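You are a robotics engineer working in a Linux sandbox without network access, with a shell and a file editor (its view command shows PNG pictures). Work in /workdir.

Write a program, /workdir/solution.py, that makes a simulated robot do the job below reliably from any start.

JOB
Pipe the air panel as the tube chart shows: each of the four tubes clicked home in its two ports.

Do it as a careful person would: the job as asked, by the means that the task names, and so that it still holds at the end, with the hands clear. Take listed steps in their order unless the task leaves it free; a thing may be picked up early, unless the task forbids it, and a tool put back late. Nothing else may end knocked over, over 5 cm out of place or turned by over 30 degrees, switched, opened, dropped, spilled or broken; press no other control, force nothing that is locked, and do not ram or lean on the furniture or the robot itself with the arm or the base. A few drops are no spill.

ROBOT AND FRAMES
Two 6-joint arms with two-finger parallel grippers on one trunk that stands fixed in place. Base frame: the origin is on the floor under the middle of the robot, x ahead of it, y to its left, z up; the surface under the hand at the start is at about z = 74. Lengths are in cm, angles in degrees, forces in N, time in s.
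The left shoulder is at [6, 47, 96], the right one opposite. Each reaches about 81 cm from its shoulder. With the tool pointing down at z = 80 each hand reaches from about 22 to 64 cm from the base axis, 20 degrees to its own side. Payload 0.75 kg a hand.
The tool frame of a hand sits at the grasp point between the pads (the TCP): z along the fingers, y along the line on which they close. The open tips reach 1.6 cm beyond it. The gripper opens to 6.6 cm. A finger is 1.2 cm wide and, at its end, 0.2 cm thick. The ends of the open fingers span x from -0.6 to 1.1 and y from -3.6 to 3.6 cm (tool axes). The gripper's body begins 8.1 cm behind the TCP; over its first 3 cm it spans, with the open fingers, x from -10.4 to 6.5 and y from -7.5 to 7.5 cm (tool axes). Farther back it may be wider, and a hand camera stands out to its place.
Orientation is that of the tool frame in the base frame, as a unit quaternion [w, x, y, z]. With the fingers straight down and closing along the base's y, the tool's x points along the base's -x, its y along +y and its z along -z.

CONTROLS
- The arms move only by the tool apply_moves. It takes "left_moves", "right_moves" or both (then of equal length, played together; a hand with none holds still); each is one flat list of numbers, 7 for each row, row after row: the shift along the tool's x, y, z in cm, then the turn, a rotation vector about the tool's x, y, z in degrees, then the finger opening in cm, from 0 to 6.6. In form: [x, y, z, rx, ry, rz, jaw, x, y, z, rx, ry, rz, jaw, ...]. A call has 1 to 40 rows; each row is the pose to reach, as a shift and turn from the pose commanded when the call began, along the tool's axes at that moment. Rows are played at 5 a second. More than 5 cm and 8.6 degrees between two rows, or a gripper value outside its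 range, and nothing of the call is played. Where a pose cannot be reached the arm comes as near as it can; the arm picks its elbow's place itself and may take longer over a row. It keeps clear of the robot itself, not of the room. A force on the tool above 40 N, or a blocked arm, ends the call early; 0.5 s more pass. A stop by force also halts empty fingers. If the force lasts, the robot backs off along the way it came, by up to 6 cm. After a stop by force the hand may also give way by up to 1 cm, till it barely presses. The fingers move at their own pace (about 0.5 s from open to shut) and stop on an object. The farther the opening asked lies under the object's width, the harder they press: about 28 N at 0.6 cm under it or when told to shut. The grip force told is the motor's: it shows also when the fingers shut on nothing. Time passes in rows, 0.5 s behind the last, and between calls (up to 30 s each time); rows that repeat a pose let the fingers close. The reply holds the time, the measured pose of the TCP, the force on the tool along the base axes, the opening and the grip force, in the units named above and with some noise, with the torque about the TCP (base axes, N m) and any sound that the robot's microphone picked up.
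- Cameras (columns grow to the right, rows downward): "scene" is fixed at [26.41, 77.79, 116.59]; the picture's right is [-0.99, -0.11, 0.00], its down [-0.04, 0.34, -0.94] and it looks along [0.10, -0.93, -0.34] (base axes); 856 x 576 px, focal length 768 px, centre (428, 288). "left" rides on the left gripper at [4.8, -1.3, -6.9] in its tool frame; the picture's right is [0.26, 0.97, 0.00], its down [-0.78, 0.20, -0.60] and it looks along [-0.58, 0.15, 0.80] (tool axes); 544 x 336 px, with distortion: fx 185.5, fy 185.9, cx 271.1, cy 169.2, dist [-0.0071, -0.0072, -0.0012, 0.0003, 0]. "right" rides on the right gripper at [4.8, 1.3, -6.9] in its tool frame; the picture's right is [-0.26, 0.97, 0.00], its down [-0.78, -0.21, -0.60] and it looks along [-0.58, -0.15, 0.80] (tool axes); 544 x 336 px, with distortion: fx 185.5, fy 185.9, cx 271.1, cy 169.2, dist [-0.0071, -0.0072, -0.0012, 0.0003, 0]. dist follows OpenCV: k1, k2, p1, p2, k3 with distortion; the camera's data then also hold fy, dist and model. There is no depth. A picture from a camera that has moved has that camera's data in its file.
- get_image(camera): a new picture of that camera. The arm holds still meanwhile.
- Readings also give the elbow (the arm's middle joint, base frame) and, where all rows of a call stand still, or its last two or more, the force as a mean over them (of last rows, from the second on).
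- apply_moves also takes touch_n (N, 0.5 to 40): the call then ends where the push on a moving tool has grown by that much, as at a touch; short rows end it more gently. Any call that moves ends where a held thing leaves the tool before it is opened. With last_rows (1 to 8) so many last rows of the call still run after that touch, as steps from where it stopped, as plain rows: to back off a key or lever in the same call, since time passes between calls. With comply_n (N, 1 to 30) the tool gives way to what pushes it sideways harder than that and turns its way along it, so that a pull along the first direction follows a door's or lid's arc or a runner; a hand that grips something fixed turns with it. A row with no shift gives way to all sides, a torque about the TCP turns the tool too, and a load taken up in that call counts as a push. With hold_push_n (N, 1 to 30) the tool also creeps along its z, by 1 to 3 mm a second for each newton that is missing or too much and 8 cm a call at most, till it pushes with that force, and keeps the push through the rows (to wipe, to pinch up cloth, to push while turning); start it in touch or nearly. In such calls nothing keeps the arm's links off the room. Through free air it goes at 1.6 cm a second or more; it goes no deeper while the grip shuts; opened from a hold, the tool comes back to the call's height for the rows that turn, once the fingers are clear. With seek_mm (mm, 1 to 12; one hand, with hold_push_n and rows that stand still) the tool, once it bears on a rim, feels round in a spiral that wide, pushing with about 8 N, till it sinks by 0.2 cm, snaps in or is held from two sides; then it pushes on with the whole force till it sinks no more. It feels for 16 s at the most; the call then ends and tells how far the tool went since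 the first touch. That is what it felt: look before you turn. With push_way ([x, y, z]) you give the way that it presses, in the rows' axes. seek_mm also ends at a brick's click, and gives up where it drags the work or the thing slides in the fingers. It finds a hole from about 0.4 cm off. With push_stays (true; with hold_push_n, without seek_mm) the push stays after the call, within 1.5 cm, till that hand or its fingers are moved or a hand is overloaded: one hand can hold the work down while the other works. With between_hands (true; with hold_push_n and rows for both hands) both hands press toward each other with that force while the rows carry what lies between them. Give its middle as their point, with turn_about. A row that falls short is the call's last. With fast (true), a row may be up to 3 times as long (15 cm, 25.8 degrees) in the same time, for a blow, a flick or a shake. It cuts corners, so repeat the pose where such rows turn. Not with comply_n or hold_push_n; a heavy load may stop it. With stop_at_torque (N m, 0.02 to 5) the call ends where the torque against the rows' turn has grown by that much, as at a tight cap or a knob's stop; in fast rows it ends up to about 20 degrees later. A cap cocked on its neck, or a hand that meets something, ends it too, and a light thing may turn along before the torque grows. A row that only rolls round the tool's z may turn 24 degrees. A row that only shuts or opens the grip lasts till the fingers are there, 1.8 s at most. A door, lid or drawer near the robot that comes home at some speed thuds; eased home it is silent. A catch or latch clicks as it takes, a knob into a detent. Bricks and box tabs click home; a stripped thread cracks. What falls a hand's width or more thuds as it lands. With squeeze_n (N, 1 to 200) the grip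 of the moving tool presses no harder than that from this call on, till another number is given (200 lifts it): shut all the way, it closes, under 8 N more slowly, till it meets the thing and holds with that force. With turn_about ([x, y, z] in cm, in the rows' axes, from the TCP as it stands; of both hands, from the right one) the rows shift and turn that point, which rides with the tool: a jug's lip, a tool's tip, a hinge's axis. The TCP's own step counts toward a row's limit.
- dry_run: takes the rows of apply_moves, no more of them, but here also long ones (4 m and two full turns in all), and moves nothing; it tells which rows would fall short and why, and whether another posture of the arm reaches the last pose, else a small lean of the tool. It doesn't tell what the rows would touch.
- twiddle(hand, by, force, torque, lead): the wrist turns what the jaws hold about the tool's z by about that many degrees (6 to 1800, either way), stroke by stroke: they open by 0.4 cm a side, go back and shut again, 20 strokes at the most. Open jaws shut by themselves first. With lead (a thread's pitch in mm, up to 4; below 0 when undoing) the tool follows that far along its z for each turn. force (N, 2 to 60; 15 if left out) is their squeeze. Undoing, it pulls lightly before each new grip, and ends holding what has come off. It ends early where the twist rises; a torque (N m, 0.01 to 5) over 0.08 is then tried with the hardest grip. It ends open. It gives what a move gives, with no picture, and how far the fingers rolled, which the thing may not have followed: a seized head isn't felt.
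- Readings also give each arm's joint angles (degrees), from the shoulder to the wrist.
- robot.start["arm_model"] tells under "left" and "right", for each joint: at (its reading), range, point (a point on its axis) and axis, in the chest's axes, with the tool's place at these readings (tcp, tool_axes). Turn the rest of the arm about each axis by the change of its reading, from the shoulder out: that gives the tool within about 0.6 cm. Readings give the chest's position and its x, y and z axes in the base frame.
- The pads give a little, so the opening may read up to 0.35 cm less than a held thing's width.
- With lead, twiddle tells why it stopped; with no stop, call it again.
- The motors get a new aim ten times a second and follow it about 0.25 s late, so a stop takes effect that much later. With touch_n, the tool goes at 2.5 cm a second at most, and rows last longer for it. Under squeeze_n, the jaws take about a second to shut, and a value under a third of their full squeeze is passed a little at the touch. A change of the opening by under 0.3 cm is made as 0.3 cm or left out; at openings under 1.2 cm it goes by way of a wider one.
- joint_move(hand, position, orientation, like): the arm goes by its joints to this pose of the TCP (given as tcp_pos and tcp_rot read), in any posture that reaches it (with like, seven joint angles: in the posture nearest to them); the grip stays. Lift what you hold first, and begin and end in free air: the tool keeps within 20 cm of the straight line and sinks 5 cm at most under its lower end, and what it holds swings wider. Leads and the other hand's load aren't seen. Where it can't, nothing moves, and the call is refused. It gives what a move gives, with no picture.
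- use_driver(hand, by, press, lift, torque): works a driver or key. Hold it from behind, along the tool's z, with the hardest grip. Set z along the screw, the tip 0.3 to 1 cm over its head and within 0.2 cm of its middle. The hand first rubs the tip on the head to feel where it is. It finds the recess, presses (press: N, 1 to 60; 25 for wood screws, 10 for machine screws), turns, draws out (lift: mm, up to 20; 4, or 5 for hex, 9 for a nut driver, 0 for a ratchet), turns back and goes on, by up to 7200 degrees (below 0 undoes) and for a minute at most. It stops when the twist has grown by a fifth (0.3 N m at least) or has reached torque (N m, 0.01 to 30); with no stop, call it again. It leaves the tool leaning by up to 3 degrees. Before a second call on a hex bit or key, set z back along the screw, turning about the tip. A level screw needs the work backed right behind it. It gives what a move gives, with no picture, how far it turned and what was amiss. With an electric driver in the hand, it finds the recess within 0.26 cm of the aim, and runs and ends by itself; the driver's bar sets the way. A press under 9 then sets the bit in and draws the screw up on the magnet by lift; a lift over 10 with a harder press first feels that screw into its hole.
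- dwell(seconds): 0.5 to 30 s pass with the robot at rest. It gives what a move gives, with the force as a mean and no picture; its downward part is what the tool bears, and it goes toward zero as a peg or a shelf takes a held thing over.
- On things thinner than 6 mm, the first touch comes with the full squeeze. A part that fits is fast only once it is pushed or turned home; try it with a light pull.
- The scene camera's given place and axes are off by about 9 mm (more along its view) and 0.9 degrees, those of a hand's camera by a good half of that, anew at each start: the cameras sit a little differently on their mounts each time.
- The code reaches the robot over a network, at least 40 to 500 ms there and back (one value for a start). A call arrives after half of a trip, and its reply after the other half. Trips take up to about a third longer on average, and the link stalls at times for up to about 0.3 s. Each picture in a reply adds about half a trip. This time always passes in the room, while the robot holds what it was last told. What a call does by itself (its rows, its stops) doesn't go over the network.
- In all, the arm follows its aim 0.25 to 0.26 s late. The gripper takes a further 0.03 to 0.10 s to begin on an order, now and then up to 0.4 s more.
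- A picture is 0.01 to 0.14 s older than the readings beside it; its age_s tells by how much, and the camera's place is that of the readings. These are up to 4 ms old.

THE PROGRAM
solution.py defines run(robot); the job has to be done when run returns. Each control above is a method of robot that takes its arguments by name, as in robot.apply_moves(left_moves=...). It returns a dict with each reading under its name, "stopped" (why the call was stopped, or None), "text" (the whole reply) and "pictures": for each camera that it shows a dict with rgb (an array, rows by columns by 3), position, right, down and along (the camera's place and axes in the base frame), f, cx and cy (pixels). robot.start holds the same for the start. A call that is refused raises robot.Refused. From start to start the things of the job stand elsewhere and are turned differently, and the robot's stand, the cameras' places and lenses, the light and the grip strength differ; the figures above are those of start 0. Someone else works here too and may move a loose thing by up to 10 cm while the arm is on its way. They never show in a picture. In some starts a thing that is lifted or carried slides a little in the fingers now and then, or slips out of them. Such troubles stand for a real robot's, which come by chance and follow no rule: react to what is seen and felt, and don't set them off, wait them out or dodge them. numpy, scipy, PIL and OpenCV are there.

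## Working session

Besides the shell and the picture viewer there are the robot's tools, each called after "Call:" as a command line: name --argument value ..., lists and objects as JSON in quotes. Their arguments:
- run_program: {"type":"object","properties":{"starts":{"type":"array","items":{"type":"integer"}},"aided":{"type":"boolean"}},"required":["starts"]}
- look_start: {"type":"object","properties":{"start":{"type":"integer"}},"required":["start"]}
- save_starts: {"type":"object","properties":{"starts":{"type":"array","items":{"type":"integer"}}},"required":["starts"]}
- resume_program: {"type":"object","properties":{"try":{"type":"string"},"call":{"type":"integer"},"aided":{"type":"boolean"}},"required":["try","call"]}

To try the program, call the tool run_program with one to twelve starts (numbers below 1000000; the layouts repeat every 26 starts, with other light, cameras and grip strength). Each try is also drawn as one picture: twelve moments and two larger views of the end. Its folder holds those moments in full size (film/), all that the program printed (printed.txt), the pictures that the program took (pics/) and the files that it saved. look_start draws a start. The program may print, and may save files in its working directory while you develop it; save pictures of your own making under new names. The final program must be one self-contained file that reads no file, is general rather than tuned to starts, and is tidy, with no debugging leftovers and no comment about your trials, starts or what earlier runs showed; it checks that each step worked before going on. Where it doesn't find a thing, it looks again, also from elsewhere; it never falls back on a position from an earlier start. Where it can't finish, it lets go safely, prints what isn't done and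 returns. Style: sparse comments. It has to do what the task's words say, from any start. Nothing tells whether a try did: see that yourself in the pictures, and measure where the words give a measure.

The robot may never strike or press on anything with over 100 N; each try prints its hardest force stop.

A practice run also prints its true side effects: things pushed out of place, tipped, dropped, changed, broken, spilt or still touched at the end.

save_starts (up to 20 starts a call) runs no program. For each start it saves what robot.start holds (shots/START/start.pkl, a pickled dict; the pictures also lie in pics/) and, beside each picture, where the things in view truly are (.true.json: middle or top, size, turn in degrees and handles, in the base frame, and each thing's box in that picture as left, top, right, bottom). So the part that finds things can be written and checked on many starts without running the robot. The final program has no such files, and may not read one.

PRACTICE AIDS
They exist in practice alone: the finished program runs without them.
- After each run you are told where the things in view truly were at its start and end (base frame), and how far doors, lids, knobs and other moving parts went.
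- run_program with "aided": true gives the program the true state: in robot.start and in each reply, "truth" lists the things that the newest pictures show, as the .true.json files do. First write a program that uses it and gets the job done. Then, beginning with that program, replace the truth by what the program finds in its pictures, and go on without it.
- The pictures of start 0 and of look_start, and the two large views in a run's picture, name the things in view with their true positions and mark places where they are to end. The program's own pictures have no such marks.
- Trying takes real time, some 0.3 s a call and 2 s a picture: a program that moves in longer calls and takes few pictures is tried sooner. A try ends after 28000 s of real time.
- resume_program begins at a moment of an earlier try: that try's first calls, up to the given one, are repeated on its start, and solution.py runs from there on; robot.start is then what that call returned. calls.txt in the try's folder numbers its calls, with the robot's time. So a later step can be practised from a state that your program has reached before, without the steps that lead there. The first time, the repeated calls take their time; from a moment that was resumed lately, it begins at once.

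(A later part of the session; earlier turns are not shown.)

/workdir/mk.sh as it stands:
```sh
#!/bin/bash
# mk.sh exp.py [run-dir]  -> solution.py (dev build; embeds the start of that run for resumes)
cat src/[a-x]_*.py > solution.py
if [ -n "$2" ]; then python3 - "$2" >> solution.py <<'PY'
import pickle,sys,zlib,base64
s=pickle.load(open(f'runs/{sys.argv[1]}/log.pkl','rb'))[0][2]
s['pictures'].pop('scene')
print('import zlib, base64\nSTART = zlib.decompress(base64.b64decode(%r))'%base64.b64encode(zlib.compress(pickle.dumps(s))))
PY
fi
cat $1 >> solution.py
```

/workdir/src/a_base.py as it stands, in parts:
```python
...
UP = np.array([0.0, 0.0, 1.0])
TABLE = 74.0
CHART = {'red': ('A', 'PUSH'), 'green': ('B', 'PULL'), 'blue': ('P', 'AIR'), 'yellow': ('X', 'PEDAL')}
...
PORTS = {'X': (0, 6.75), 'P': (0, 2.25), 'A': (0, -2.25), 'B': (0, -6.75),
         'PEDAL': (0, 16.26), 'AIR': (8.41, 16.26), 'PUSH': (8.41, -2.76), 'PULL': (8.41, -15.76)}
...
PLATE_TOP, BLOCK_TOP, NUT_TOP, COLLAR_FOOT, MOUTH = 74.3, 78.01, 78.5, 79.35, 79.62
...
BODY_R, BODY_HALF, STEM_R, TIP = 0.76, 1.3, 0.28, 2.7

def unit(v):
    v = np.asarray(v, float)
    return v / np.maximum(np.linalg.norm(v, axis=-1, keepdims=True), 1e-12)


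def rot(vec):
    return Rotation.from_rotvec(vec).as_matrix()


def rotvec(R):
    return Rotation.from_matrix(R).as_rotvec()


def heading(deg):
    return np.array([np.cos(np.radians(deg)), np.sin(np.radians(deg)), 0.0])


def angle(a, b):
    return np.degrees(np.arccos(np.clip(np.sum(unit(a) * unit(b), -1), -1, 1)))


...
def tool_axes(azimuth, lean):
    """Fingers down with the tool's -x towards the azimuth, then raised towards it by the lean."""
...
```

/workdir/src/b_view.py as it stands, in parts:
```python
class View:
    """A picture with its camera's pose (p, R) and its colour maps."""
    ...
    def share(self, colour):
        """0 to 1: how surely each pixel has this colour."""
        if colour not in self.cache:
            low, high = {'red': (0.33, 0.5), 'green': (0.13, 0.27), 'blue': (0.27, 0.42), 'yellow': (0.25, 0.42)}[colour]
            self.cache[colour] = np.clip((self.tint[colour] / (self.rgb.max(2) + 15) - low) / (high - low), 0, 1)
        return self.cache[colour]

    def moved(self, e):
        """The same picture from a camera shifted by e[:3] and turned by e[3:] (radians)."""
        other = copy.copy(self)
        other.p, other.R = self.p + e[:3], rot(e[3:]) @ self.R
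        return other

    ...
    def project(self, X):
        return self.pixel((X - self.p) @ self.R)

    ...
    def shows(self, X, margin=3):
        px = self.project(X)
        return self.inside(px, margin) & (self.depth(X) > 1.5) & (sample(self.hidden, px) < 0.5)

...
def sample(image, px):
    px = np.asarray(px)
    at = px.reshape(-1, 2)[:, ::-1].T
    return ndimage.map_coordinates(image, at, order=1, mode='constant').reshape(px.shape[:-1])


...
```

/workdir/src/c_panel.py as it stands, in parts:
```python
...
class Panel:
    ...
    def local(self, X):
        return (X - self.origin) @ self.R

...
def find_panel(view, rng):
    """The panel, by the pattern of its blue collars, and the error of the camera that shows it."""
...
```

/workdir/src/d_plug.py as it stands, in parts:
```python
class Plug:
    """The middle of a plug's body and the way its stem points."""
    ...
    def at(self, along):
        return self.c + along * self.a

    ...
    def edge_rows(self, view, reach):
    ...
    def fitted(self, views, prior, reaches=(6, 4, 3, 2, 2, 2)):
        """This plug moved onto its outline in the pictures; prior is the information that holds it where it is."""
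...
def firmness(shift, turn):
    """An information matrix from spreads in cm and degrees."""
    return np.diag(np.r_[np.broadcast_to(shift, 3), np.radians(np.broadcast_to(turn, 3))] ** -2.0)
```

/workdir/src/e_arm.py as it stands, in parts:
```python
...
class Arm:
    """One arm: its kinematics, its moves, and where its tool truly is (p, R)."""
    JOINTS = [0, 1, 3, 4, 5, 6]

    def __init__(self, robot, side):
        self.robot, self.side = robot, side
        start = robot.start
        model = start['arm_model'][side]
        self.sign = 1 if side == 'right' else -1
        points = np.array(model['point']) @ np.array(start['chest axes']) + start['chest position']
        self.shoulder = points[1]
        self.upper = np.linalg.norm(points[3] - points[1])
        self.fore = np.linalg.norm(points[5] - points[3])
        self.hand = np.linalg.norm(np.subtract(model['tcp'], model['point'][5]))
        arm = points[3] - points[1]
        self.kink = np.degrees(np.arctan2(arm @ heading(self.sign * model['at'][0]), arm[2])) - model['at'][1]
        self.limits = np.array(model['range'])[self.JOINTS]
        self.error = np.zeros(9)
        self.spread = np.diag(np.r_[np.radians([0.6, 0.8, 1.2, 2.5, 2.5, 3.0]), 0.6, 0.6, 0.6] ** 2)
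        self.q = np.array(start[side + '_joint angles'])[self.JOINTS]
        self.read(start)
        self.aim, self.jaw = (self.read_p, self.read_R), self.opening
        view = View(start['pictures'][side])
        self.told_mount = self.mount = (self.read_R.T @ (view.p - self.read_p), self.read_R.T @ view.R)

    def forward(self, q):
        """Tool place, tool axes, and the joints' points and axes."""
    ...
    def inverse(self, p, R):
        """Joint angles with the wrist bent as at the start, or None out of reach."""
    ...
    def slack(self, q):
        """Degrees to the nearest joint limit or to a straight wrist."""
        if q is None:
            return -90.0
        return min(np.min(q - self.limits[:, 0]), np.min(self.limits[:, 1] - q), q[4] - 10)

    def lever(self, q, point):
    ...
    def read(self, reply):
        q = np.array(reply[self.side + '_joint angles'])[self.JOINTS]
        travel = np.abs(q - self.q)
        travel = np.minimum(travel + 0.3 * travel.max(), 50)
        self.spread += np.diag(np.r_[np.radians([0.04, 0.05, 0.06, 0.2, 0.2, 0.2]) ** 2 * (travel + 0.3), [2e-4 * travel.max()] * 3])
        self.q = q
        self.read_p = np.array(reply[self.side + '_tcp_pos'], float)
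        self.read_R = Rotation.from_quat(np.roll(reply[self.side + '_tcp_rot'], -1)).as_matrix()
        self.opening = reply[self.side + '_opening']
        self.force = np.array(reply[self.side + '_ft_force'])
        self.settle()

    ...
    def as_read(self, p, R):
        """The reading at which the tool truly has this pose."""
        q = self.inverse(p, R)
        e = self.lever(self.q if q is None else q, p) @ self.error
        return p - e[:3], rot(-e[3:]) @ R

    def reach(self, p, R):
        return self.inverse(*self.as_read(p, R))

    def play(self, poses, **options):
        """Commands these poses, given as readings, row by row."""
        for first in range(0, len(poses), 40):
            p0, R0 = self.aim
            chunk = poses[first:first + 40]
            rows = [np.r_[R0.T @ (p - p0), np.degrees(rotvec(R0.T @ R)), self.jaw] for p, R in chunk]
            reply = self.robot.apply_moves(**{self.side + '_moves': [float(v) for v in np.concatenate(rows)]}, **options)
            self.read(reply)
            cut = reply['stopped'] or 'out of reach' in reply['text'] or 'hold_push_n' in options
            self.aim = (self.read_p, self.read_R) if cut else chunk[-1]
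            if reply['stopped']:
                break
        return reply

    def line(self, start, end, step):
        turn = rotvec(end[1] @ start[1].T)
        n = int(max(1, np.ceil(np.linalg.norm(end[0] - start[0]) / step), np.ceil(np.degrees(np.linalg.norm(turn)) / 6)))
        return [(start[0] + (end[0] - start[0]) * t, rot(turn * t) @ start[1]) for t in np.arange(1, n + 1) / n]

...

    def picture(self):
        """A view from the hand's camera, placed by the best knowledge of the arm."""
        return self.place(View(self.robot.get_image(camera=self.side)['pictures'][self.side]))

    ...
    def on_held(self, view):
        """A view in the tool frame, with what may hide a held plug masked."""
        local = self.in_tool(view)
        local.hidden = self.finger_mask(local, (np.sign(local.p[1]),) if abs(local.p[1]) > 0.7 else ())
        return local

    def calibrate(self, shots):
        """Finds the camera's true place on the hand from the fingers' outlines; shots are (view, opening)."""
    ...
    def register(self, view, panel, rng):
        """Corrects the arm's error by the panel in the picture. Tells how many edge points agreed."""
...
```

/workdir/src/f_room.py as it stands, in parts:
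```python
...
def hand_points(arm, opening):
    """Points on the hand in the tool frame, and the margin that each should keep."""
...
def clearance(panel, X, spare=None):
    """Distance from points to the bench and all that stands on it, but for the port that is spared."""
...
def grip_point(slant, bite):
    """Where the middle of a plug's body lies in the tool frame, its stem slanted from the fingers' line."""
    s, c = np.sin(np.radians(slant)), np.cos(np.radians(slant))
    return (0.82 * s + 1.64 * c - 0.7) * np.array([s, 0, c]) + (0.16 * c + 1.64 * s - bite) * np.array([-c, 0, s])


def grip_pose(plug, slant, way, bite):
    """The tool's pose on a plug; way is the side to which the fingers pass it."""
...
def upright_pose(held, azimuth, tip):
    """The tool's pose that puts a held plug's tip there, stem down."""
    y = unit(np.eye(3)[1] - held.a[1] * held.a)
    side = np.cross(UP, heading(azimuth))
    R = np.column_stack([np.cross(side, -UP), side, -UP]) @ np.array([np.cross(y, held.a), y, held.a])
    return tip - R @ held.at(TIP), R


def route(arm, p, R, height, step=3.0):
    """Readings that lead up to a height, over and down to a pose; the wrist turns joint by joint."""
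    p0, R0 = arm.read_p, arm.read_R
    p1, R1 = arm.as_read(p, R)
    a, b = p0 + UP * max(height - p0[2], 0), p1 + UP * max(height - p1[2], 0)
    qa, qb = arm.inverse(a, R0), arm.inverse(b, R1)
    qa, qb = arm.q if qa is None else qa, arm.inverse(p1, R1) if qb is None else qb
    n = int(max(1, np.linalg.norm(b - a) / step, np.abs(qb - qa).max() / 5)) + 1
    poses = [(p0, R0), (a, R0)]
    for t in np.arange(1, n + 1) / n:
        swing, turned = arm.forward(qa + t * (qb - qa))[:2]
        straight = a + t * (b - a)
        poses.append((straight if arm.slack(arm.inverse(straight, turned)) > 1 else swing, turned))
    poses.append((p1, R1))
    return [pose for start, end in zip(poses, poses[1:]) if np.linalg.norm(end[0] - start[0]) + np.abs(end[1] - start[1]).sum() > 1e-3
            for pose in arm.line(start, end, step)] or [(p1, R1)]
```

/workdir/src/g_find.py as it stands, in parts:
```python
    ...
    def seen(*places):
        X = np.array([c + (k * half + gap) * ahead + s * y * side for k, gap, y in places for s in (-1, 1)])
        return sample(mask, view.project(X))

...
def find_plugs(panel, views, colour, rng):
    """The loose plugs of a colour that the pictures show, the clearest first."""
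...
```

```bash
cd /workdir && python3 - <<'E'
import re
s=open('src/e_arm.py').read()
s=s.replace('''    JOINTS = [0, 1, 3, 4, 5, 6]
''','''    JOINTS = [0, 1, 3, 4, 5, 6]
    STIFFNESS = np.array([150.0, 250, 235, 55, 80, 15])
''')
s=s.replace('''        self.q = np.array(start[side + '_joint angles'])[self.JOINTS]
        self.read(start)
''','''        # Middle and half width of the band, in degrees, within which friction holds each of the three big joints.
        self.band = np.array([[0, 0.35], [-0.5, 0.8], [0.2, 0.45]])
        self.band_spread = np.tile(np.diag([0.35, 0.12]) ** 2, (3, 1, 1))
        self.load, self.snapped = np.zeros(6), False
        self.q = np.array(start[side + '_joint angles'])[self.JOINTS]
        self.read(start)
''')
s=s.replace('''        """Degrees to the nearest joint limit or to a straight wrist."""
        if q is None:
            return -90.0
        return min(np.min(q - self.limits[:, 0]), np.min(self.limits[:, 1] - q), q[4] - 10)
''','''        """Degrees to the nearest joint limit or to a straight elbow or wrist."""
        if q is None:
            return -90.0
        return min(np.min(q - self.limits[:, 0]), np.min(self.limits[:, 1] - q), (q[2] - self.kink - 10) / 2, q[4] - 10)
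''')
s=s.replace('''        self.q = q
        self.read_p''','''        self.band_spread[:, 0, 0] += 0.002 * (travel.max() + 1)
        self.snapped |= 'snap' in reply['text']
        self.q = q
        self.read_p''')
a=s.index("    def play(self"); b=s.index("    def picture(self")
s=s[:a]+'''    def at(self, point):
        return self.p + self.R @ point

    def play(self, poses):
        """Commands these poses, given as readings, row by row."""
        self.load = np.zeros(6)
        for first in range(0, len(poses), 40):
            p0, R0 = self.aim
            chunk = poses[first:first + 40]
            rows = [np.r_[R0.T @ (p - p0), np.degrees(rotvec(R0.T @ R)), self.jaw] for p, R in chunk]
            reply = self.robot.apply_moves(**{self.side + '_moves': np.concatenate(rows).tolist()})
            self.read(reply)
            if extra(reply): note('   ', extra(reply))  # DEV
            if reply['stopped'] or 'out of reach' in reply['text']:
                self.aim = (self.read_p, self.read_R)
                raise Trouble(reply['stopped'] or 'out of reach')
            self.aim = chunk[-1]

    def drive(self, turn, load):
        """Turns the joints by these angles, making up for their friction, and then commands the load beyond."""
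        q, now = self.inverse(self.read_p, self.read_R), self.inverse(*self.aim)
        if q is None or now is None:
            raise Trouble('out of reach')
        side = np.clip((turn + load)[:3] / 0.06, -1, 1)
        edge = np.r_[q[:3] + self.band[:, 0] + side * self.band[:, 1], (now - self.load)[3:]]
        if self.slack(edge + turn + load) < -4:
            raise Trouble('out of reach')
        n = 5 + int(max(np.abs(turn).max() / 2, np.abs(edge - now).max()))
        steps = 1 - np.linspace(1, 0, n + 1)[1:, None] ** 2
        lead = 2 if self.load.any() else 0
        path = [now + t * (edge + self.load * (1 if load.any() else 0) - now) for t in (0.6, 0.9)]
        path += list(path[-1] + steps * (edge + turn + load - path[-1]))
        self.play([self.forward(joints)[:2] for joints in path + path[-1:]])
        self.load = load
        reached = self.inverse(self.read_p, self.read_R)
        for j in np.flatnonzero((np.abs(side) == 1) & (reached is not None and not load.any())):
            h, spread = np.array([1, side[j]]), self.band_spread[j]
            gain = spread @ h / (h @ spread @ h + 0.1 ** 2)
            self.band[j] += gain * np.clip(path[-1][j] - reached[j] - h @ self.band[j], -0.8, 0.8)
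            self.band_spread[j] = spread - np.outer(gain, h @ spread)

    def steer(self, p, R):
        """A short move to a true pose."""
        q, goal = self.inverse(self.read_p, self.read_R), self.reach(p, R)
        if q is None or self.slack(goal) < -3:
            raise Trouble('out of reach')
        self.drive(goal - q, np.zeros(6))

    def creep(self, point, goal, press=0.0):
        """Takes a point of the tool to a goal close by with the big joints alone; it presses down there with this force."""
        lever = self.lever(self.q, self.at(point))[:3, :6]
        turn = np.r_[np.linalg.solve(lever[:, :3], goal - self.at(point)), 0, 0, 0]
        self.drive(np.degrees(turn), np.degrees(lever[2] * -0.01 * press / self.STIFFNESS))

    def grip(self, jaw, rows=2):
        self.jaw, load = jaw, self.load
        self.play([self.aim] * rows)
        self.load = load

'''+s[b:]
s=s.replace("        lead = 2 if self.load.any() else 0\n","")
s=s.replace("self.load * (1 if load.any() else 0)","self.load * load.any()")
open('src/e_arm.py','w').write(s)

s=open('src/a_base.py').read()
s=s.replace('''def unit(v):''','''class Trouble(Exception):
    """A step did not work."""


def unit(v):''')
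open('src/a_base.py','w').write(s)

s=open('src/f_room.py').read()
a=s.index("def route(")
s=s[:a]+'''def line(start, end, step=3.0):
    turn = rotvec(end[1] @ start[1].T)
    n = int(np.ceil(max(np.linalg.norm(end[0] - start[0]) / step, np.degrees(np.linalg.norm(turn)) / 6) - 0.01))
    return [(start[0] + (end[0] - start[0]) * t, rot(turn * t) @ start[1]) for t in np.arange(1, n + 1) / max(n, 1)]


def route(arm, stops):
    """Readings that lead through these true poses on straight lines, while the wrist turns joint by joint."""
    poses, a = [arm.aim], arm.aim[0]
    qa = arm.q if arm.inverse(*arm.aim) is None else arm.inverse(*arm.aim)
    for stop in stops:
        b, R = arm.as_read(*stop)
        qb = arm.inverse(b, R)
        if arm.slack(qb) < 0:
            if stop is stops[-1]:
                raise Trouble('out of reach')
            continue
        n = int(max(np.linalg.norm(b - a) / 3, np.abs(qb - qa).max() / 6)) + 1
        for t in np.arange(1, n + 1) / n:
            swing, turned = arm.forward(qa + t * (qb - qa))[:2]
            straight = a + t * (b - a)
            swing[2] = max(swing[2], straight[2])
            options = [straight + k * (swing - straight) for k in np.linspace(0, 1, 6)]
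            poses.append((next((p for p in options if arm.slack(arm.inverse(p, turned)) > 0.5), swing), turned))
        a, qa = b, qb
    return [pose for start, end in zip(poses, poses[1:]) for pose in line(start, end, 3.5)] + poses[-1:]
'''
open('src/f_room.py','w').write(s)
E
cat > src/h_plan.py <<'E'
SLANTS, BITE, GAPE = (52, 60, 68, 76), 0.7, 2.6
TAIL = 22.0


def in_grip(colour, slant):
    return Plug(colour, grip_point(slant, BITE), [np.sin(np.radians(slant)), 0, np.cos(np.radians(slant))])


class Planner:
    """Weighs the ways to take a plug and to stand it in a port; the lower the cost, the safer the way."""

    def __init__(self, panel, arms, eye):
        self.panel, self.arms, self.eye = panel, arms, eye
        self.shapes = {arm: hand_points(arm, GAPE) for arm in arms}
        self.failures = []

    def pose_cost(self, arm, p, R, approach, spare=None):
        slack = min(arm.slack(arm.reach(p + d, R)) for d in (-0.5 * UP, approach))
        if slack < 2.5:
            return np.inf
        points, margin = self.shapes[arm]
        gap = (clearance(self.panel, p + points @ R.T, spare) - margin)[points[:, 2] < 0.5].min()
        return np.inf if gap < -0.3 else 8 / slack + 4 * max(0.3 - gap, 0)

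    def pick_cost(self, arm, plug, slant):
        return self.pose_cost(arm, *grip_pose(plug, slant, -UP, BITE), 8 * UP)

    def loops(self):
        """Points on the arches that the finished tubes make."""
        points, t = [np.zeros((1, 3))], np.linspace(0, np.pi, 15)[:, None]
        for ends in CHART.values():
            if all(name in self.panel.filled for name in ends):
                a, b = (self.panel.port(name, MOUTH + 2.6) for name in ends)
                points.append(a + (b - a) * (1 - np.cos(t)) / 2 + 8 * np.sin(t) * UP)
        return np.vstack(points)

    def place(self, arm, held, port):
        """The cost of the best azimuth at which to stand a held plug in a port, and that azimuth."""
        mouth, loops, best = self.panel.port(port), self.loops(), (np.inf, None)
        for azimuth in range(-110, 111, 5):
            p, R = upright_pose(held, azimuth, mouth - UP)
            cost = self.pose_cost(arm, p, R, 7 * UP - 4 * heading(azimuth), port)
            if cost < best[0]:
                hand = p + 2 * UP + self.shapes[arm][0][::3] @ R.T
                cost += 1.5 * max(3 - np.linalg.norm(hand[:, None] - loops, axis=-1).min(), 0)
                cost += np.clip((angle(heading(azimuth), (self.eye - mouth) * [1, 1, 0]) - 80) / 20, 0, 1.5)
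                cost += 0.1 * max(28 - arm.reach(p, R)[4], 0) + (abs(azimuth) / 90) ** 2
                best = min(best, (cost, azimuth), key=lambda way: way[0])
        return best

    def crowding(self, plug, views):
        """How much of other tubes lies on the plug or where the fingers go."""
        side = unit(np.cross(UP, plug.a))
        X = np.array([plug.at(t) + y * side + z * UP for t in (-0.6, 0, 0.6, 1.2) for y, z in
                      ((-1.6, -0.4), (-1.1, -0.4), (0, 0.8), (1.1, -0.4), (1.6, -0.4))])
        others = [np.max([sample(view.share(c), view.project(X)) for c in CHART if c != plug.colour], 0)[view.shows(X)] for view in views]
        return min((seen.mean() for seen in others if len(seen) > 15), default=0)

    def setbacks(self, arm, plug, slant):
        return sum(1.5 + 1.5 * (a is arm) + 1.0 * (s == slant) for a, p, s in self.failures
                   if p.colour == plug.colour and np.linalg.norm(p.c - plug.c) < 3)

    def tail_cost(self, tail, first, second, places):
        """What the second plug will cost once the tube has been drawn to the first port."""
        port = self.panel.port(first, TABLE + BODY_R)
        way = unit((tail.c - port) * [1, 1, 0])
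        c = port + way * min(np.linalg.norm(tail.c - port), TAIL)
        costs = []
        for turn in (-45, 0, 45):
            plug = Plug(tail.colour, c, rot(UP * np.radians(turn)) @ unit(way + 0.5 * tail.a * [1, 1, 0]))
            costs.append(min(8, *(self.pick_cost(arm, plug, slant) + places[arm, slant, second][0] for arm in self.arms for slant in SLANTS)))
        return np.mean(costs)

    def ways(self, colour, plugs, views):
        """(cost, arm, plug, slant, port) for each way to seat one more plug of this colour."""
        ports = [name for name in CHART[colour] if name not in self.panel.filled]
        places = {(arm, slant, port): self.place(arm, in_grip(colour, slant), port) for arm in self.arms for slant in SLANTS for port in ports}
        found = []
        for plug, port in itertools.product(plugs, ports):
            base = 15 * self.crowding(plug, views) + 2 * max(0.8 - plug.cover, 0)
            for other in ports:
                if other != port:
                    tails = [self.tail_cost(tail, port, other, places) for tail in plugs if tail is not plug]
                    base += 3 * (PORTS[port][0] > 0) + min(tails, default=5)
                    base -= min(8, *(places[arm, slant, other][0] for arm in self.arms for slant in SLANTS))
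            for arm, slant in itertools.product(self.arms, SLANTS):
                cost = base + places[arm, slant, port][0] + self.pick_cost(arm, plug, slant) + self.setbacks(arm, plug, slant)
                found.append((cost + (slant - SLANTS[0]) / 30, arm, plug, slant, port))
        return [way for way in found if np.isfinite(way[0])]

    def relay(self, colour, plugs, views):
        """(cost, arm, plug, slant, target): ways to lay a plug where it can be taken for its port."""
        ports = [name for name in CHART[colour] if name not in self.panel.filled]
        anchors = [name for name in CHART[colour] if name in self.panel.filled]
        centre = self.panel.port((anchors + ports)[0], TABLE + BODY_R)
        places = {arm: min(self.place(arm, in_grip(colour, SLANTS[0]), port)[0] for port in ports) for arm in self.arms}
        targets = []
        for bearing, turn in itertools.product(range(110, 251, 10), (-40, 0, 40)):
            target = Plug(colour, centre + 19 * heading(bearing), heading(bearing + turn))
            if clearance(self.panel, target.c[None] + 3.5 * UP)[0] > 3:
                cost = min(places[arm] + self.pick_cost(arm, target, SLANTS[0]) for arm in self.arms)
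                targets.append((cost + abs(turn) / 40 + 15 * self.crowding(target, views), target))
        found = []
        for arm, plug, slant in itertools.product(self.arms, plugs, (52, 65, 78, 90, 105, 120)):
            base = self.pick_cost(arm, plug, slant) + self.setbacks(arm, plug, slant) + 15 * self.crowding(plug, views)
            if np.isfinite(base):
                found += [(base + cost + self.pick_cost(arm, target, slant) + np.linalg.norm(target.c - plug.c) / 30, arm, plug, slant, target)
                          for cost, target in targets if np.isfinite(cost)]
        return [way for way in found if np.isfinite(way[0])]


def next_spot(misses, azimuth, spread):
    """Where, beside the port's reckoned middle, the hole most likely is after these tries met its rim."""
    u, v = (g.ravel() for g in np.meshgrid(np.linspace(-0.6, 0.6, 25), np.linspace(-0.4, 0.4, 17)))
    spots = np.outer(u, heading(azimuth)) + np.outer(v, heading(azimuth + 90))

    def catch(X):
        return 0.9 * np.exp(-(np.linalg.norm((spots[:, None] - X)[..., :2], axis=-1) / 0.16) ** 3)

    chance = (1 + (u / spread) ** 2 / 4 + (v / 0.08) ** 2 / 4) ** -3 * np.prod(1 - catch(np.reshape(misses, (-1, 3))), 1)
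    return spots[np.argmax(chance @ catch(spots))]


E
cat > src/i_job.py <<'E'
FINGER_HEEL = np.array([0.82, 0, 1.64])
HOME, PLUG_LENGTH = MOUTH + BODY_HALF, TIP + BODY_HALF


class Job:
    def __init__(self, robot):
        self.robot, self.rng = robot, np.random.default_rng(0)
        self.arms = [Arm(robot, side) for side in ('left', 'right')]
        self.panel, self.clicked = None, set()

    def locate(self):
        """Finds the panel, and the errors of all three cameras."""
        scene = View(self.robot.start['pictures']['scene'])
        views = {arm: View(self.robot.start['pictures'][arm.side]) for arm in self.arms}
        self.panel, self.scene_error = find_panel(scene, self.rng)
        if self.panel is None:
            raise Trouble('the panel was not found')
        shifts = []
        for arm, view in views.items():
            arm.calibrate([(view, arm.opening)])
            probe = copy.copy(arm)
            probe.spread = arm.spread + np.diag([0] * 6 + [2, 2, 0])
            if probe.register(probe.place(view), self.panel, self.rng) >= 30:
                shifts.append((probe.p - arm.p) * [1, 1, 0])
        if shifts:
            self.panel.origin -= np.mean(shifts, 0)
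            self.scene_error[:3] -= np.mean(shifts, 0)
        for arm, view in views.items():
            good = arm.register(arm.place(view), self.panel, self.rng)
            note('init', arm.side, good, arm.p - arm.read_p)
        note('panel', self.panel.origin, np.degrees(self.panel.R[1, 0]), self.scene_error)
        scene = scene.moved(self.scene_error)
        self.planner = Planner(self.panel, self.arms, scene.p)
        return [scene, *views.values()]

    def scene(self):
        return View(self.robot.get_image(camera='scene')['pictures']['scene']).moved(self.scene_error)

    def look(self, arm):
        view = arm.picture()
        p = arm.p  # DEV
        good = arm.register(view, self.panel, self.rng)
        note('  look', arm.side, good, arm.p - p)
        return view

    def travel(self, arm, p, R, height):
        stops = [(arm.p + UP * max(height - arm.p[2], 0), arm.R), (p + UP * max(height - p[2], 0), R), (p, R)]
        arm.play(route(arm, stops))

    def park(self, arm):
        arm.jaw = 6.6
        self.travel(arm, np.array([26, -36 * arm.sign, 112]), tool_axes(20 * arm.sign, 0), 98)

    def survey(self, variant=0):
        """Pictures of the bench from the scene camera and both hands."""
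        x, y, z, azimuth, lean = [(30, 16, 102, 0, 0), (34, 24, 100, 35, 0), (30, 17, 100, 0, 20), (26, 22, 98, -20, 0)][variant % 4]
        for arm in sorted(self.arms, key=lambda a: a.p[2]):
            arm.jaw = 6.6
            self.travel(arm, np.array([x, 0.5 * self.panel.origin[1] - y * arm.sign, z]), tool_axes(azimuth * arm.sign, lean), 98)
        return [self.scene()] + [self.look(arm) for arm in self.arms]

    def choose(self, views):
        """The next thing to do: (arm, plug, slant, and a port or a place on the table)."""
        missing = {c: sum(name not in self.panel.filled for name in ends) for c, ends in CHART.items()}
        ways = []
        for rank, colour in enumerate(sorted((c for c in CHART if missing[c]), key=missing.get)):
            delay = 0 if rank == 0 else rank + (7 if 1 in missing.values() or missing['red'] else 1)
            if ways and min(way[0] for way in ways) < delay + 2:
                break
            plugs = find_plugs(self.panel, views, colour, self.rng)[:missing[colour]]
            note('found', colour, *[(p.c, p.a, round(p.cover, 2)) for p in plugs])
            direct = self.planner.ways(colour, plugs, views)
            ways += [(way[0] + delay, *way[1:]) for way in direct]
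            if plugs and min((way[0] for way in direct), default=np.inf) > 9:
                ways += [(way[0] + delay + 5, *way[1:]) for way in self.planner.relay(colour, plugs, views)]
        if ways: note('cost', min(way[0] for way in ways))  # DEV
        return min(ways, key=lambda way: way[0])[1:] if ways else None

    def find_again(self, plug, view, within):
        """The plug as a closer picture shows it."""
        prior = firmness([1, 1, 0.25], [8, 8, 15])
        guesses = [plug] + [p for p in find_plugs(self.panel, [view], plug.colour, self.rng) if np.linalg.norm(p.c - plug.c) < within]
        fits = [guess.fitted([view], prior, (8, 5, 3, 2, 2)) for guess in guesses]
        fits = [p for p in fits if p.cover > 0.35 and p.a @ plug.a > 0]
        note('  plug', *[(p.c, p.a, round(p.cover, 2)) for p in fits])
        if not fits:
            raise Trouble('the plug is not where it was')
        best = max(fits, key=lambda p: p.cover)
        if abs(best.a[2]) < 0.2 and best.c[2] < TABLE + BODY_R + 0.5:
            best.a = unit(best.a * [1, 1, 0])
        return best

    def pick(self, arm, plug, slant):
        """Takes a plug by its body, lifts it and tells how it lies in the hand."""
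        arm.jaw = 4.0
        p, R = grip_pose(plug, slant, -UP, BITE)
        self.travel(arm, p + 5.5 * UP, R, 93)
        for _ in range(5):
            plug = self.find_again(plug, self.look(arm), 3.0)
            p, R = grip_pose(plug, slant, -UP, BITE)
            off = R.T @ (p + 2.2 * UP - arm.p)
            note('  off', off, np.degrees(rotvec(R @ arm.R.T)))
            if np.linalg.norm(off) < 0.8 and np.linalg.norm(rotvec(R @ arm.R.T)) < 0.1:
                break
            if np.isinf(self.planner.pose_cost(arm, p, R, 2 * UP)):
                raise Trouble('the plug cannot be taken this way')
            arm.jaw = GAPE
            arm.steer(p + 2.2 * UP, R)
        else:
            raise Trouble('the hand did not settle over the plug')
        point = grip_point(slant, BITE)
        if abs(off[1]) > 0.2:
            arm.creep(point, plug.c + 1.9 * UP)
        arm.steer(p + 0.5 * UP, R)
        note('  down', arm.at(point) - plug.c)
        arm.creep(point, plug.c + 0.1 * UP, 2.0)
        note('  down', arm.at(point) - plug.c, arm.force)
        arm.grip(0)
        held = Plug(plug.colour, arm.R.T @ (plug.c - arm.p) * [1, 0, 1], arm.R.T @ plug.a * [1, 0, 1])
        note('  grip', arm.opening, held.c, held.a)
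        if not 1.1 < arm.opening < 1.6:
            raise Trouble('the fingers missed the plug')
        arm.steer(arm.p + 3 * UP, arm.R)
        return self.in_hand(arm, held, [self.look(arm)])

    def in_hand(self, arm, held, views):
        """The held plug as the pictures show it."""
        if arm.opening < 1.0:
            raise Trouble('the plug left the fingers')
        views = [arm.on_held(view) for view in views]
        fit = held.fitted(views[:1], firmness([0.5, 0.05, 0.5], [2, 10, 2]), (9, 6, 4, 3, 2, 2))
        note('  held', fit.c, np.degrees(np.arctan2(fit.a[0], fit.a[2])), fit.cover, arm.opening)
        if fit.cover < 0.25:
            raise Trouble('the plug is not well held')
        fit.spread = 0.2
        if len(views) > 1:
            both = fit.fitted(views, firmness([0.4, 0.05, 0.4], [2, 8, 2]), (4, 3, 2, 2, 2))
            edges = len(both.edge_rows(views[1], 2)[1])
            note('  both', both.c, np.degrees(np.arctan2(both.a[0], both.a[2])), both.cover, edges)
            if edges >= 10 and both.cover > 0.25:
                fit = both
                fit.spread = 0.1
        dev_truth(self, arm, fit)  # DEV
        return fit

    def lay(self, arm, held, target):
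        """Lays a held plug on the table."""
        slant = np.degrees(np.arctan2(held.a[0], held.a[2]))
        R = grip_pose(target, slant, -UP, BITE)[1]
        p = target.c - R @ held.c
        self.travel(arm, p + 2.5 * UP, R, 84)
        self.look(arm)
        arm.steer(p + 0.3 * UP, R)
        arm.grip(GAPE)
        arm.steer(arm.p + 4 * UP, arm.R)

    def insert(self, arm, held, port):
        """Feels a held plug's stem into the port, as far as it goes without force."""
        cost, azimuth = self.planner.place(arm, held, port)
        note('insert', port, azimuth, cost)
        if azimuth is None:
            raise Trouble('the port cannot be reached with this grip')
        mouth, misses = self.panel.port(port), []
        p, R = upright_pose(held, azimuth, mouth + 2.5 * UP)
        gate = p - 7 * heading(azimuth) + 2.5 * UP
        arm.play(route(arm, [(arm.p + UP * max(85 - arm.p[2], 0), arm.R), (gate, R), (p + 1.5 * UP, R), (p, R)]))
        for _ in range(16):
            held = self.in_hand(arm, held, [self.look(arm), self.scene()])
            tip = held.at(TIP)
            note('  tip', arm.at(tip) - mouth, angle(arm.R @ held.a, -UP))
            if arm.at(tip)[2] > MOUTH + 1.6 or angle(arm.R @ held.a, -UP) > 4.5:
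                arm.steer(*upright_pose(held, azimuth, mouth + 1.0 * UP))
                continue
            spot = mouth + next_spot(misses, azimuth, held.spread)
            for height in (0.55, 0.35, 0.3, 0.3, 0.3):
                if np.linalg.norm((spot - arm.at(tip))[:2]) < 0.07 and arm.at(tip)[2] < MOUTH + 0.5:
                    break
                arm.creep(tip, spot + height * UP)
                note('    at', arm.at(tip) - spot)
            arm.creep(tip, spot - 0.15 * UP, 2.0)
            landed = arm.at(tip) - mouth
            note('   peck', spot - mouth, landed, arm.force)
            for depth, force in ((0.5, 3.0), (0.9, 4.0), (1.1, 6.0)):
                if arm.at(tip)[2] < MOUTH - 0.95 or (depth > 0.5 and arm.at(tip)[2] > MOUTH - 0.25):
                    break
                here = arm.at(tip)
                arm.creep(tip, np.r_[(here[:2] + spot[:2]) / 2, max(MOUTH - depth, here[2] - 0.3)], force)
                note('    in', arm.at(tip) - mouth, arm.force)
            if arm.at(tip)[2] < MOUTH - 0.6:
                held = self.in_hand(arm, held, [self.look(arm), self.scene()])
                tip = held.at(TIP)
                note('  tip', arm.at(tip) - mouth, angle(arm.R @ held.a, -UP))
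                if arm.at(tip)[2] < MOUTH - 0.55 and np.linalg.norm((arm.at(tip) - mouth)[:2]) < 0.7:
                    return azimuth
            misses.append(landed)
            arm.creep(tip, np.r_[arm.at(tip)[:2], MOUTH + 0.7])
        raise Trouble('the stem did not go in')

    def click(self, arm, port):
        """Shuts the open fingers loosely round the tube and presses on the plug's shoulder till it snaps home."""
        shoulder = self.panel.port(port, MOUTH + PLUG_LENGTH - 1.0)
        goal = shoulder + 0.08 * unit(arm.R[:, 2] * [1, 1, 0])
        arm.steer(goal + 0.7 * UP - arm.R @ FINGER_HEEL, arm.R)
        self.look(arm)
        for _ in range(4):
            off = goal + 0.55 * UP - arm.at(FINGER_HEEL)
            note('  heel', off)
            if np.linalg.norm(off[:2]) < 0.13 and off[2] < 0.25:
                break
            arm.creep(FINGER_HEEL, goal + 0.55 * UP)
        arm.grip(0.55, 3)
        arm.creep(FINGER_HEEL, goal, 3.0)
        for force in (10, 17, 22, 26, 30):
            if arm.snapped or arm.at(FINGER_HEEL)[2] < shoulder[2] - 1.2:
                break
            arm.creep(FINGER_HEEL, np.r_[goal[:2], arm.at(FINGER_HEEL)[2]], force)
            note('  press', force, arm.at(FINGER_HEEL) - goal, arm.force, arm.opening)
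        arm.creep(FINGER_HEEL, arm.at(FINGER_HEEL) + 0.3 * UP)
        arm.grip(GAPE)
        return arm.snapped

    def back_off(self, arm):
        back = -unit(arm.R[:, 2] * [1, 1, 0])
        arm.play(route(arm, [(arm.p + 4 * back + 1.0 * UP, arm.R), (arm.p + 9 * back + 5 * UP, arm.R)]))

    def pipe(self, arm, plug, slant, goal):
        note('==== pipe', arm.side, plug.colour, plug.c, slant, goal if isinstance(goal, str) else (goal.c, goal.a))
        self.park(self.arms[arm is self.arms[0]])
        held = self.pick(arm, plug, slant)
        if isinstance(goal, Plug):
            return self.lay(arm, held, goal)
        arm.snapped = False
        self.insert(arm, held, goal)
        arm.creep(np.zeros(3), arm.p, 1.0)
        arm.grip(GAPE)
        self.panel.filled[goal] = plug.colour
        if any(self.click(arm, goal) for _ in range(3)):
            self.clicked.add(goal)
        self.back_off(arm)

    def recover(self, arm):
        """Lets go and gets the hand up."""
        try:
            if arm.p[2] > TABLE + 3 and arm.jaw < 1 and arm.opening > 0.4:
                spot = np.array([self.panel.origin[0] - 15, arm.p[1], TABLE + 4])
                self.travel(arm, spot + 6 * UP, arm.R, 87)
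            arm.grip(GAPE)
            arm.play(route(arm, [(arm.p + 4 * UP, arm.R)]))
        except Trouble as trouble:
            note('recover', trouble)

    def work(self):
        views, blind = self.locate(), 0
        for _ in range(20):
            way = self.choose(views)
            blind = 0 if way else blind + 1
            if blind > 4:
                break
            try:
                if way:
                    self.pipe(*way)
            except Trouble as trouble:
                note('!!!! trouble', trouble)
                self.planner.failures.append(way[:3])
                self.recover(way[0])
            views = self.survey(blind)
            if len(self.panel.filled) == len(PORTS):
                break
        print('not clicked:', [name for name in PORTS if name not in self.clicked])


E
cat > src/x_log.py <<'E'
import pickle, time, traceback
ROBOT = []
class Log:
    def __init__(self, robot):
        self.r = robot; self.start = robot.start; self.Refused = robot.Refused; self.items = [('start', {}, robot.start)]; self.t = 0; self.pics = 0
        ROBOT[:] = [self]
    def __getattr__(self, name):
        f = getattr(self.r, name)
        def g(**kw):
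            out = f(**kw)
            small = dict(out); small['pictures'] = {c: {k: v for k, v in p.items() if k != 'rgb'} for c, p in out['pictures'].items()}
            self.items.append((name, kw, small)); self.t = out.get('t', self.t); self.pics += name == 'get_image'
            return out
        return g
    def save(self):
        pickle.dump(self.items, open('log.pkl', 'wb'))
NOTES = []
def fmt(x):
    if isinstance(x, float): return '%.2f' % x
    if isinstance(x, np.ndarray): return '[' + ' '.join('%.2f' % v for v in x.ravel()) + ']'
    if isinstance(x, tuple): return '(' + ' '.join(map(fmt, x)) + ')'
    return str(x)
def note(*a):
    r = ROBOT[0] if ROBOT else None
    NOTES.append(('%3d p%d %3.0fs ' % (len(r.items) - 1, r.pics, r.t) if r else '') + ' '.join(map(fmt, a)))
def extra(r):
    return [l[:170] for l in r['text'].split('\n') if not l.startswith(('t:', 'left_', 'right_', 'chest', 'left joints', 'right joints'))]
def dev_truth(job, arm, fit):
    T = [t for t in ROBOT[0].items[-1][2].get('truth') or [] if t['name'] == fit.colour + ' tube plug']
    if T:
        m = job.panel.local(arm.at(fit.at(0.7))); o = job.panel.origin
        m = m + [47.3 + 5 * round((o[0] - 47.3) / 5), 5 * round((o[1] + .2) / 5) - .2, 0]
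        t = min(T, key=lambda t: np.linalg.norm(m - t['centre'])); h = unit(arm.R[:, 2] * [1, 1, 0]); e = m - t['centre']
        note('      est-truth rad/tan/z', np.array([e @ h, e @ np.cross(UP, h), e[2]]), 'tilt', angle(arm.R @ fit.a, -UP), t['tilt'])
E
cat > main.py <<'E'
def run(robot):
    robot = Log(robot); job = None
    try:
        job = Job(robot)
        job.work()
    except Exception:
        note(traceback.format_exc()); print(traceback.format_exc()[-400:])
    finally:
        robot.save(); open('notes.txt', 'w').write('\n'.join(NOTES))
        print('troubles:', [n.split('trouble ')[1][:40] for n in NOTES if '!!!!' in n])
E
cat > lib.py <<'E'
import glob, pickle, numpy as np, os
for _f in sorted(glob.glob('/workdir/src/[a-x]_*.py')): exec(compile(open(_f).read(),_f,'exec'))
np.set_printoptions(precision=2,suppress=True,linewidth=170)
def load(i): return pickle.load(open(f'/workdir/shots/{i}/start.pkl','rb'))
def grid(ims,cols,out='v/z.png'):
    ims=list(ims)
    while len(ims)%cols: ims.append(ims[0]*0)
    cv2.imwrite(out,np.vstack([np.hstack(ims[i:i+cols]) for i in range(0,len(ims),cols)]))
def canvas(v,k=2): return cv2.resize(np.clip(v.rgb,0,255).astype(np.uint8)[...,::-1],None,fx=k,fy=k,interpolation=cv2.INTER_CUBIC)
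def dots(im,px,k=2,col=(255,0,255),r=0):
    for q in np.reshape(px,(-1,2)):
        cv2.circle(im,(int(round((q[0]+.5)*k-.5)),int(round((q[1]+.5)*k-.5))),r,col,-1)
E
cat > t9.py <<'E'
from lib import *
import sys
for i in map(int,sys.argv[1:]) if sys.argv[1:] else range(26):
    class F: start=load(i)
    NOTES.clear(); t0=time.time(); j=Job(F); v=j.locate(); t1=time.time(); w=j.choose(v)
    arm,plug,slant,goal=w
    print(i,j.panel.origin[:2],NOTES[-1],arm.side,plug.colour,plug.c,slant,goal if isinstance(goal,str) else goal.c, j.planner.place(arm,in_grip(plug.colour,slant),goal) if isinstance(goal,str) else '','%.1f %.1f'%(t1-t0,time.time()-t1))
E
python3 t9.py
```

```text
0 [47.03 -0.89] cost 1.63 right red [38.15  9.07 74.76] 52 A (np.float64(0.7083459984212446), 20) 1.7 0.8
1 [46.99  9.35] cost 4.67 left red [38.99 -0.34 74.8 ] 52 A (np.float64(0.9914968519989572), 35) 1.7 0.8
2 [46.93 -5.49] cost 1.76 right red [39.25  6.53 74.75] 52 A (np.float64(1.0361934110062112), 70) 1.7 0.7
3 [46.35 -0.48] cost 1.97 right red [38.8   3.62 74.69] 60 A (np.float64(1.0013913435966557), 70) 1.7 0.8
4 [46.96 -0.3 ] cost 1.81 right red [37.54  8.1  74.74] 52 A (np.float64(1.033441195407659), 20) 1.6 0.8
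5 [47.29  9.61] cost 2.40 left red [39.35 15.61 74.71] 52 A (np.float64(0.786217036481097), 30) 1.7 0.7
6 [52.18  9.45] cost 7.25 right red [ 45.59 -16.14  74.82] 60 A (np.float64(2.3857953463509984), 25) 1.6 0.6
7 [47.06 -0.66] cost 2.98 left red [36.89 19.17 74.64] 52 A (np.float64(1.9264261487435792), -20) 1.6 0.8
8 [46.57 10.31] cost 10.51 left red [35.29 21.48 74.66] 52 A (np.float64(0.9447093198007539), 35) 1.6 1.7
9 [46.92 -4.88] cost 4.01 left red [37.14 15.4  74.79] 60 A (np.float64(2.0971332955493747), -25) 1.7 0.7
10 [ 47.21 -10.  ] cost 1.84 right red [39.6   4.15 74.71] 60 A (np.float64(0.8464471562184446), 65) 1.7 0.7
11 [47.53 -0.65] cost 3.44 right red [ 36.04 -14.84  74.87] 60 A (np.float64(0.5277861973198507), 25) 1.6 0.7
12 [47.05 -5.27] cost 2.68 left red [39.64 19.21 74.75] 68 A (np.float64(0.6882677476069525), -35) 1.7 0.7
13 [51.87 10.16] cost 4.12 right red [ 46.08 -15.45  74.81] 76 A (np.float64(1.1006708034920583), 40) 1.6 0.7
14 [46.95 -9.83] cost 3.21 right red [34.75 12.04 74.85] 52 A (np.float64(0.5811260802768852), -35) 1.6 0.7
15 [47.    8.99] cost 2.34 left red [39.57 -0.8  74.76] 52 A (np.float64(0.7273435796446182), 30) 1.7 0.8
16 [52.23  9.81] cost 3.45 right red [ 42.33 -11.14  74.69] 76 A (np.float64(1.032966923840998), 40) 1.6 0.6
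17 [47.6   4.86] cost 3.17 left red [36.23 18.76 74.73] 60 A (np.float64(1.8464430380576249), -15) 1.7 0.7
18 [47.06 -0.41] cost 2.94 left red [38.04  6.33 74.81] 68 A (np.float64(0.5424143500743253), -35) 1.6 0.7
19 [47.06  4.68] cost 4.44 left red [36.78 14.86 74.66] 52 A (np.float64(1.056632557817194), 20) 1.6 0.8
20 [51.92  9.67] cost 2.67 left red [42.44 -8.83 74.71] 52 A (np.float64(1.0157979673358555), -70) 1.7 0.6
21 [46.83 -5.56] cost 3.99 right red [ 34.07 -28.51  74.69] 52 A (np.float64(0.7656218047540981), -30) 1.7 0.7
22 [47.23  0.2 ] cost 3.53 left red [38.59 20.98 74.63] 60 A (np.float64(1.9315616602812338), -20) 1.7 0.8
23 [47.15 -0.53] cost 3.50 left red [37.85 24.21 74.78] 60 A (np.float64(1.9569422534198027), -25) 1.7 0.8
24 [47.49  5.21] cost 2.81 left red [ 37.6  -11.49  74.87] 60 A (np.float64(0.9772752256235002), -70) 1.6 0.7
25 [ 47.34 -10.63] cost 5.58 left red [37.08 13.97 74.73] 68 A (np.float64(2.8736240807097717), -35) 1.7 0.7
```

```bash
cd /workdir && ./mk.sh main.py
```

```text
(no output)
```

Call:
run_program --starts '[0,1,14]' --aided true

```text
start 0: the program ran to its end; ended at 1985 s after 838 calls; force stops 0; side effects: none; picture: runs/013_start0/film.png
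truly, at the start (base frame, cm): blue air tube middle [34.1, -13.1, 74.4]; blue tube plug middle [33.2, 3.2, 74.7], turned 11.0 degrees; blue tube plug middle [35.0, -29.5, 74.7], turned 11.0 degrees; yellow air tube middle [29.2, 4.8, 74.6]; yellow tube plug middle [33.4, 20.6, 74.7], turned -7.0 degrees; yellow tube plug middle [24.8, -11.0, 74.8], turned 78.0 degrees; red air tube middle [38.2, -6.0, 74.4]; red tube plug middle [38.3, 10.4, 74.7], turned 5.0 degrees; red tube plug middle [38.1, -22.4, 74.7], turned 3.0 degrees; green air tube middle [26.5, -5.5, 74.4]; green tube plug middle [27.1, 10.9, 74.7], turned 57.0 degrees; green tube plug middle [25.3, -21.9, 74.7], turned 6.0 degrees; magnet ring middle [28.5, -44.5, 74.4], turned -90.0 degrees; stepped seal middle [38.5, -44.5, 74.5], turned -90.0 degrees; cylinder barrel middle [50.0, -44.5, 78.8], turned -90.0 degrees; service box middle [40.5, 47.5, 75.8], turned -90.0 degrees
truly, at the end (base frame, cm): blue air tube middle [35.7, -13.0, 74.4]; blue tube plug middle [38.8, 3.1, 74.8], turned 165.0 degrees; blue tube plug middle [34.8, -29.3, 74.8], turned 0.0 degrees; yellow air tube middle [43.5, -1.8, 77.0]; yellow tube plug middle [52.1, 10.0, 75.3], turned -48.0 degrees; yellow tube plug middle [29.7, -7.5, 74.8], turned 98.0 degrees; red air tube middle [48.2, 1.0, 82.3]; red tube plug middle [41.2, -5.0, 74.9], turned -155.0 degrees; red tube plug middle [55.7, -3.0, 80.2], turned 67.0 degrees; green air tube middle [44.5, -0.9, 77.1]; green tube plug middle [30.8, 6.4, 74.8], turned -132.0 degrees; green tube plug middle [52.4, -13.1, 75.2], turned 85.0 degrees; magnet ring middle [28.5, -44.5, 74.4], turned -90.0 degrees; stepped seal middle [38.5, -44.5, 74.5], turned -90.0 degrees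; cylinder barrel middle [50.0, -44.5, 78.8], turned -90.0 degrees; service box middle [40.5, 47.5, 75.8], turned -90.0 degrees
not clicked: ['X', 'P', 'A', 'B', 'PEDAL', 'AIR', 'PULL']
troubles: ['the stem did not go in', 'the stem did not go in', 'the plug cannot be taken this way', 'the plug cannot be taken this way', 'the stem did not go in', 'the stem did not go in', 'the plug cannot be taken this way', 'the plug cannot be taken this way', 'the plug cannot be taken this way', 'the plug cannot be taken this way', 'the plug cannot be taken this way', 'the plug cannot be taken this way']

start 1: the program ran to its end; ended at 1149 s after 558 calls; force stops 0; side effects: none; picture: runs/013_start1/film.png
truly, at the start (base frame, cm): blue air tube middle [33.6, 8.8, 74.4]; blue tube plug middle [33.6, 25.2, 74.7], turned 6.0 degrees; blue tube plug middle [33.6, -7.6, 74.7], turned 4.0 degrees; yellow air tube middle [35.0, -1.2, 74.7]; yellow tube plug middle [31.6, 14.9, 74.8], turned 98.0 degrees; yellow tube plug middle [37.6, -17.3, 74.7], turned 152.0 degrees; red air tube middle [40.1, 15.6, 74.4]; red tube plug middle [40.8, 32.0, 74.7], turned 3.0 degrees; red tube plug middle [39.4, -0.8, 74.7], turned 1.0 degrees; green air tube middle [29.5, 1.8, 74.4]; green tube plug middle [28.2, 18.1, 74.7], turned 56.0 degrees; green tube plug middle [30.2, -14.6, 74.7], turned 14.0 degrees; stepped seal middle [38.5, -34.5, 74.5], turned -90.0 degrees; magnet ring middle [28.5, -34.5, 74.4], turned -90.0 degrees; cylinder barrel middle [50.0, -34.5, 78.8], turned -90.0 degrees; tube chart middle [73.1, 9.8, 87.3], turned -94.0 degrees
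truly, at the end (base frame, cm): blue air tube middle [54.3, 8.8, 86.1]; blue tube plug middle [56.5, 3.2, 78.4], turned 136.0 degrees; blue tube plug middle [47.3, 12.0, 80.4], turned 19.0 degrees; yellow air tube middle [46.4, 16.1, 84.9]; yellow tube plug middle [47.3, 26.0, 80.2], turned 50.0 degrees; yellow tube plug middle [43.0, 5.7, 75.8], turned 115.0 degrees; red air tube middle [51.5, 6.7, 88.8]; red tube plug middle [55.7, 7.0, 80.2], turned 112.0 degrees; red tube plug middle [47.3, 7.5, 80.2], turned 34.0 degrees; green air tube middle [51.2, -2.1, 88.6]; green tube plug middle [47.3, 3.0, 80.2], turned -158.0 degrees; green tube plug middle [55.7, -6.0, 80.2], turned -18.0 degrees; magnet ring middle [28.5, -34.5, 74.4], turned -90.0 degrees; stepped seal middle [38.5, -34.5, 74.5], turned -90.0 degrees; cylinder barrel middle [50.0, -34.5, 78.8], turned -90.0 degrees
not clicked: ['X']
troubles: []

start 14: the program ran to its end; ended at 2036 s after 980 calls; force stops 0; side effects: none; picture: runs/013_start14/film.png
truly, at the start (base frame, cm): blue air tube middle [33.2, -2.2, 74.4]; blue tube plug middle [30.4, 14.0, 74.7], turned 17.0 degrees; blue tube plug middle [35.8, -18.3, 74.7], turned 17.0 degrees; yellow air tube middle [23.3, -20.5, 74.4]; yellow tube plug middle [23.1, -4.1, 74.7], turned -15.0 degrees; yellow tube plug middle [23.2, -37.0, 74.8], turned -179.0 degrees; red air tube middle [37.5, -3.7, 74.4]; red tube plug middle [35.5, 12.6, 74.7], turned 13.0 degrees; red tube plug middle [39.5, -19.9, 74.7], turned 11.0 degrees; green air tube middle [27.6, -15.1, 74.4]; green tube plug middle [27.4, 1.3, 74.8], turned 175.0 degrees; green tube plug middle [30.1, -31.2, 74.8], turned 17.0 degrees; cylinder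 barrel middle [50.0, -54.5, 78.8], turned -90.0 degrees; service box middle [40.5, 37.5, 75.8], turned -90.0 degrees; stepped seal middle [38.5, -54.5, 74.5], turned -90.0 degrees; magnet ring middle [28.5, -54.5, 74.4], turned -90.0 degrees
truly, at the end (base frame, cm): blue air tube middle [52.0, -1.0, 88.1]; blue tube plug middle [55.7, 6.0, 80.2], turned 144.0 degrees; blue tube plug middle [47.3, -8.0, 80.2], turned 40.0 degrees; yellow air tube middle [23.3, -20.5, 74.4]; yellow tube plug middle [23.1, -4.1, 74.7], turned -9.0 degrees; yellow tube plug middle [23.2, -37.0, 74.8], turned -3.0 degrees; red air tube middle [47.2, -3.4, 83.1]; red tube plug middle [39.5, 5.1, 75.1], turned -167.0 degrees; red tube plug middle [47.3, -12.5, 80.2], turned 6.0 degrees; green air tube middle [50.0, -24.2, 77.8]; green tube plug middle [36.6, -17.1, 74.9], turned -54.0 degrees; green tube plug middle [61.0, -35.1, 74.9], turned -40.0 degrees; service box middle [40.5, 37.5, 75.8], turned -90.0 degrees; magnet ring middle [28.5, -54.5, 74.4], turned -90.0 degrees; stepped seal middle [38.5, -54.5, 74.5], turned -90.0 degrees
not clicked: ['X', 'B', 'PEDAL', 'PUSH', 'PULL']
troubles: ['the plug is not where it was', 'out of reach', 'the hand did not settle over the plug', 'the stem did not go in', 'the plug cannot be taken this way', 'the plug cannot be taken this way', 'the stem did not go in', 'out of reach', 'the stem did not go in', 'the stem did not go in', 'the plug cannot be taken this way', 'out of reach', 'out of reach', 'the hand did not settle over the plug', 'out of reach', 'stopped in row 6 (right hand): the arm w']
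```

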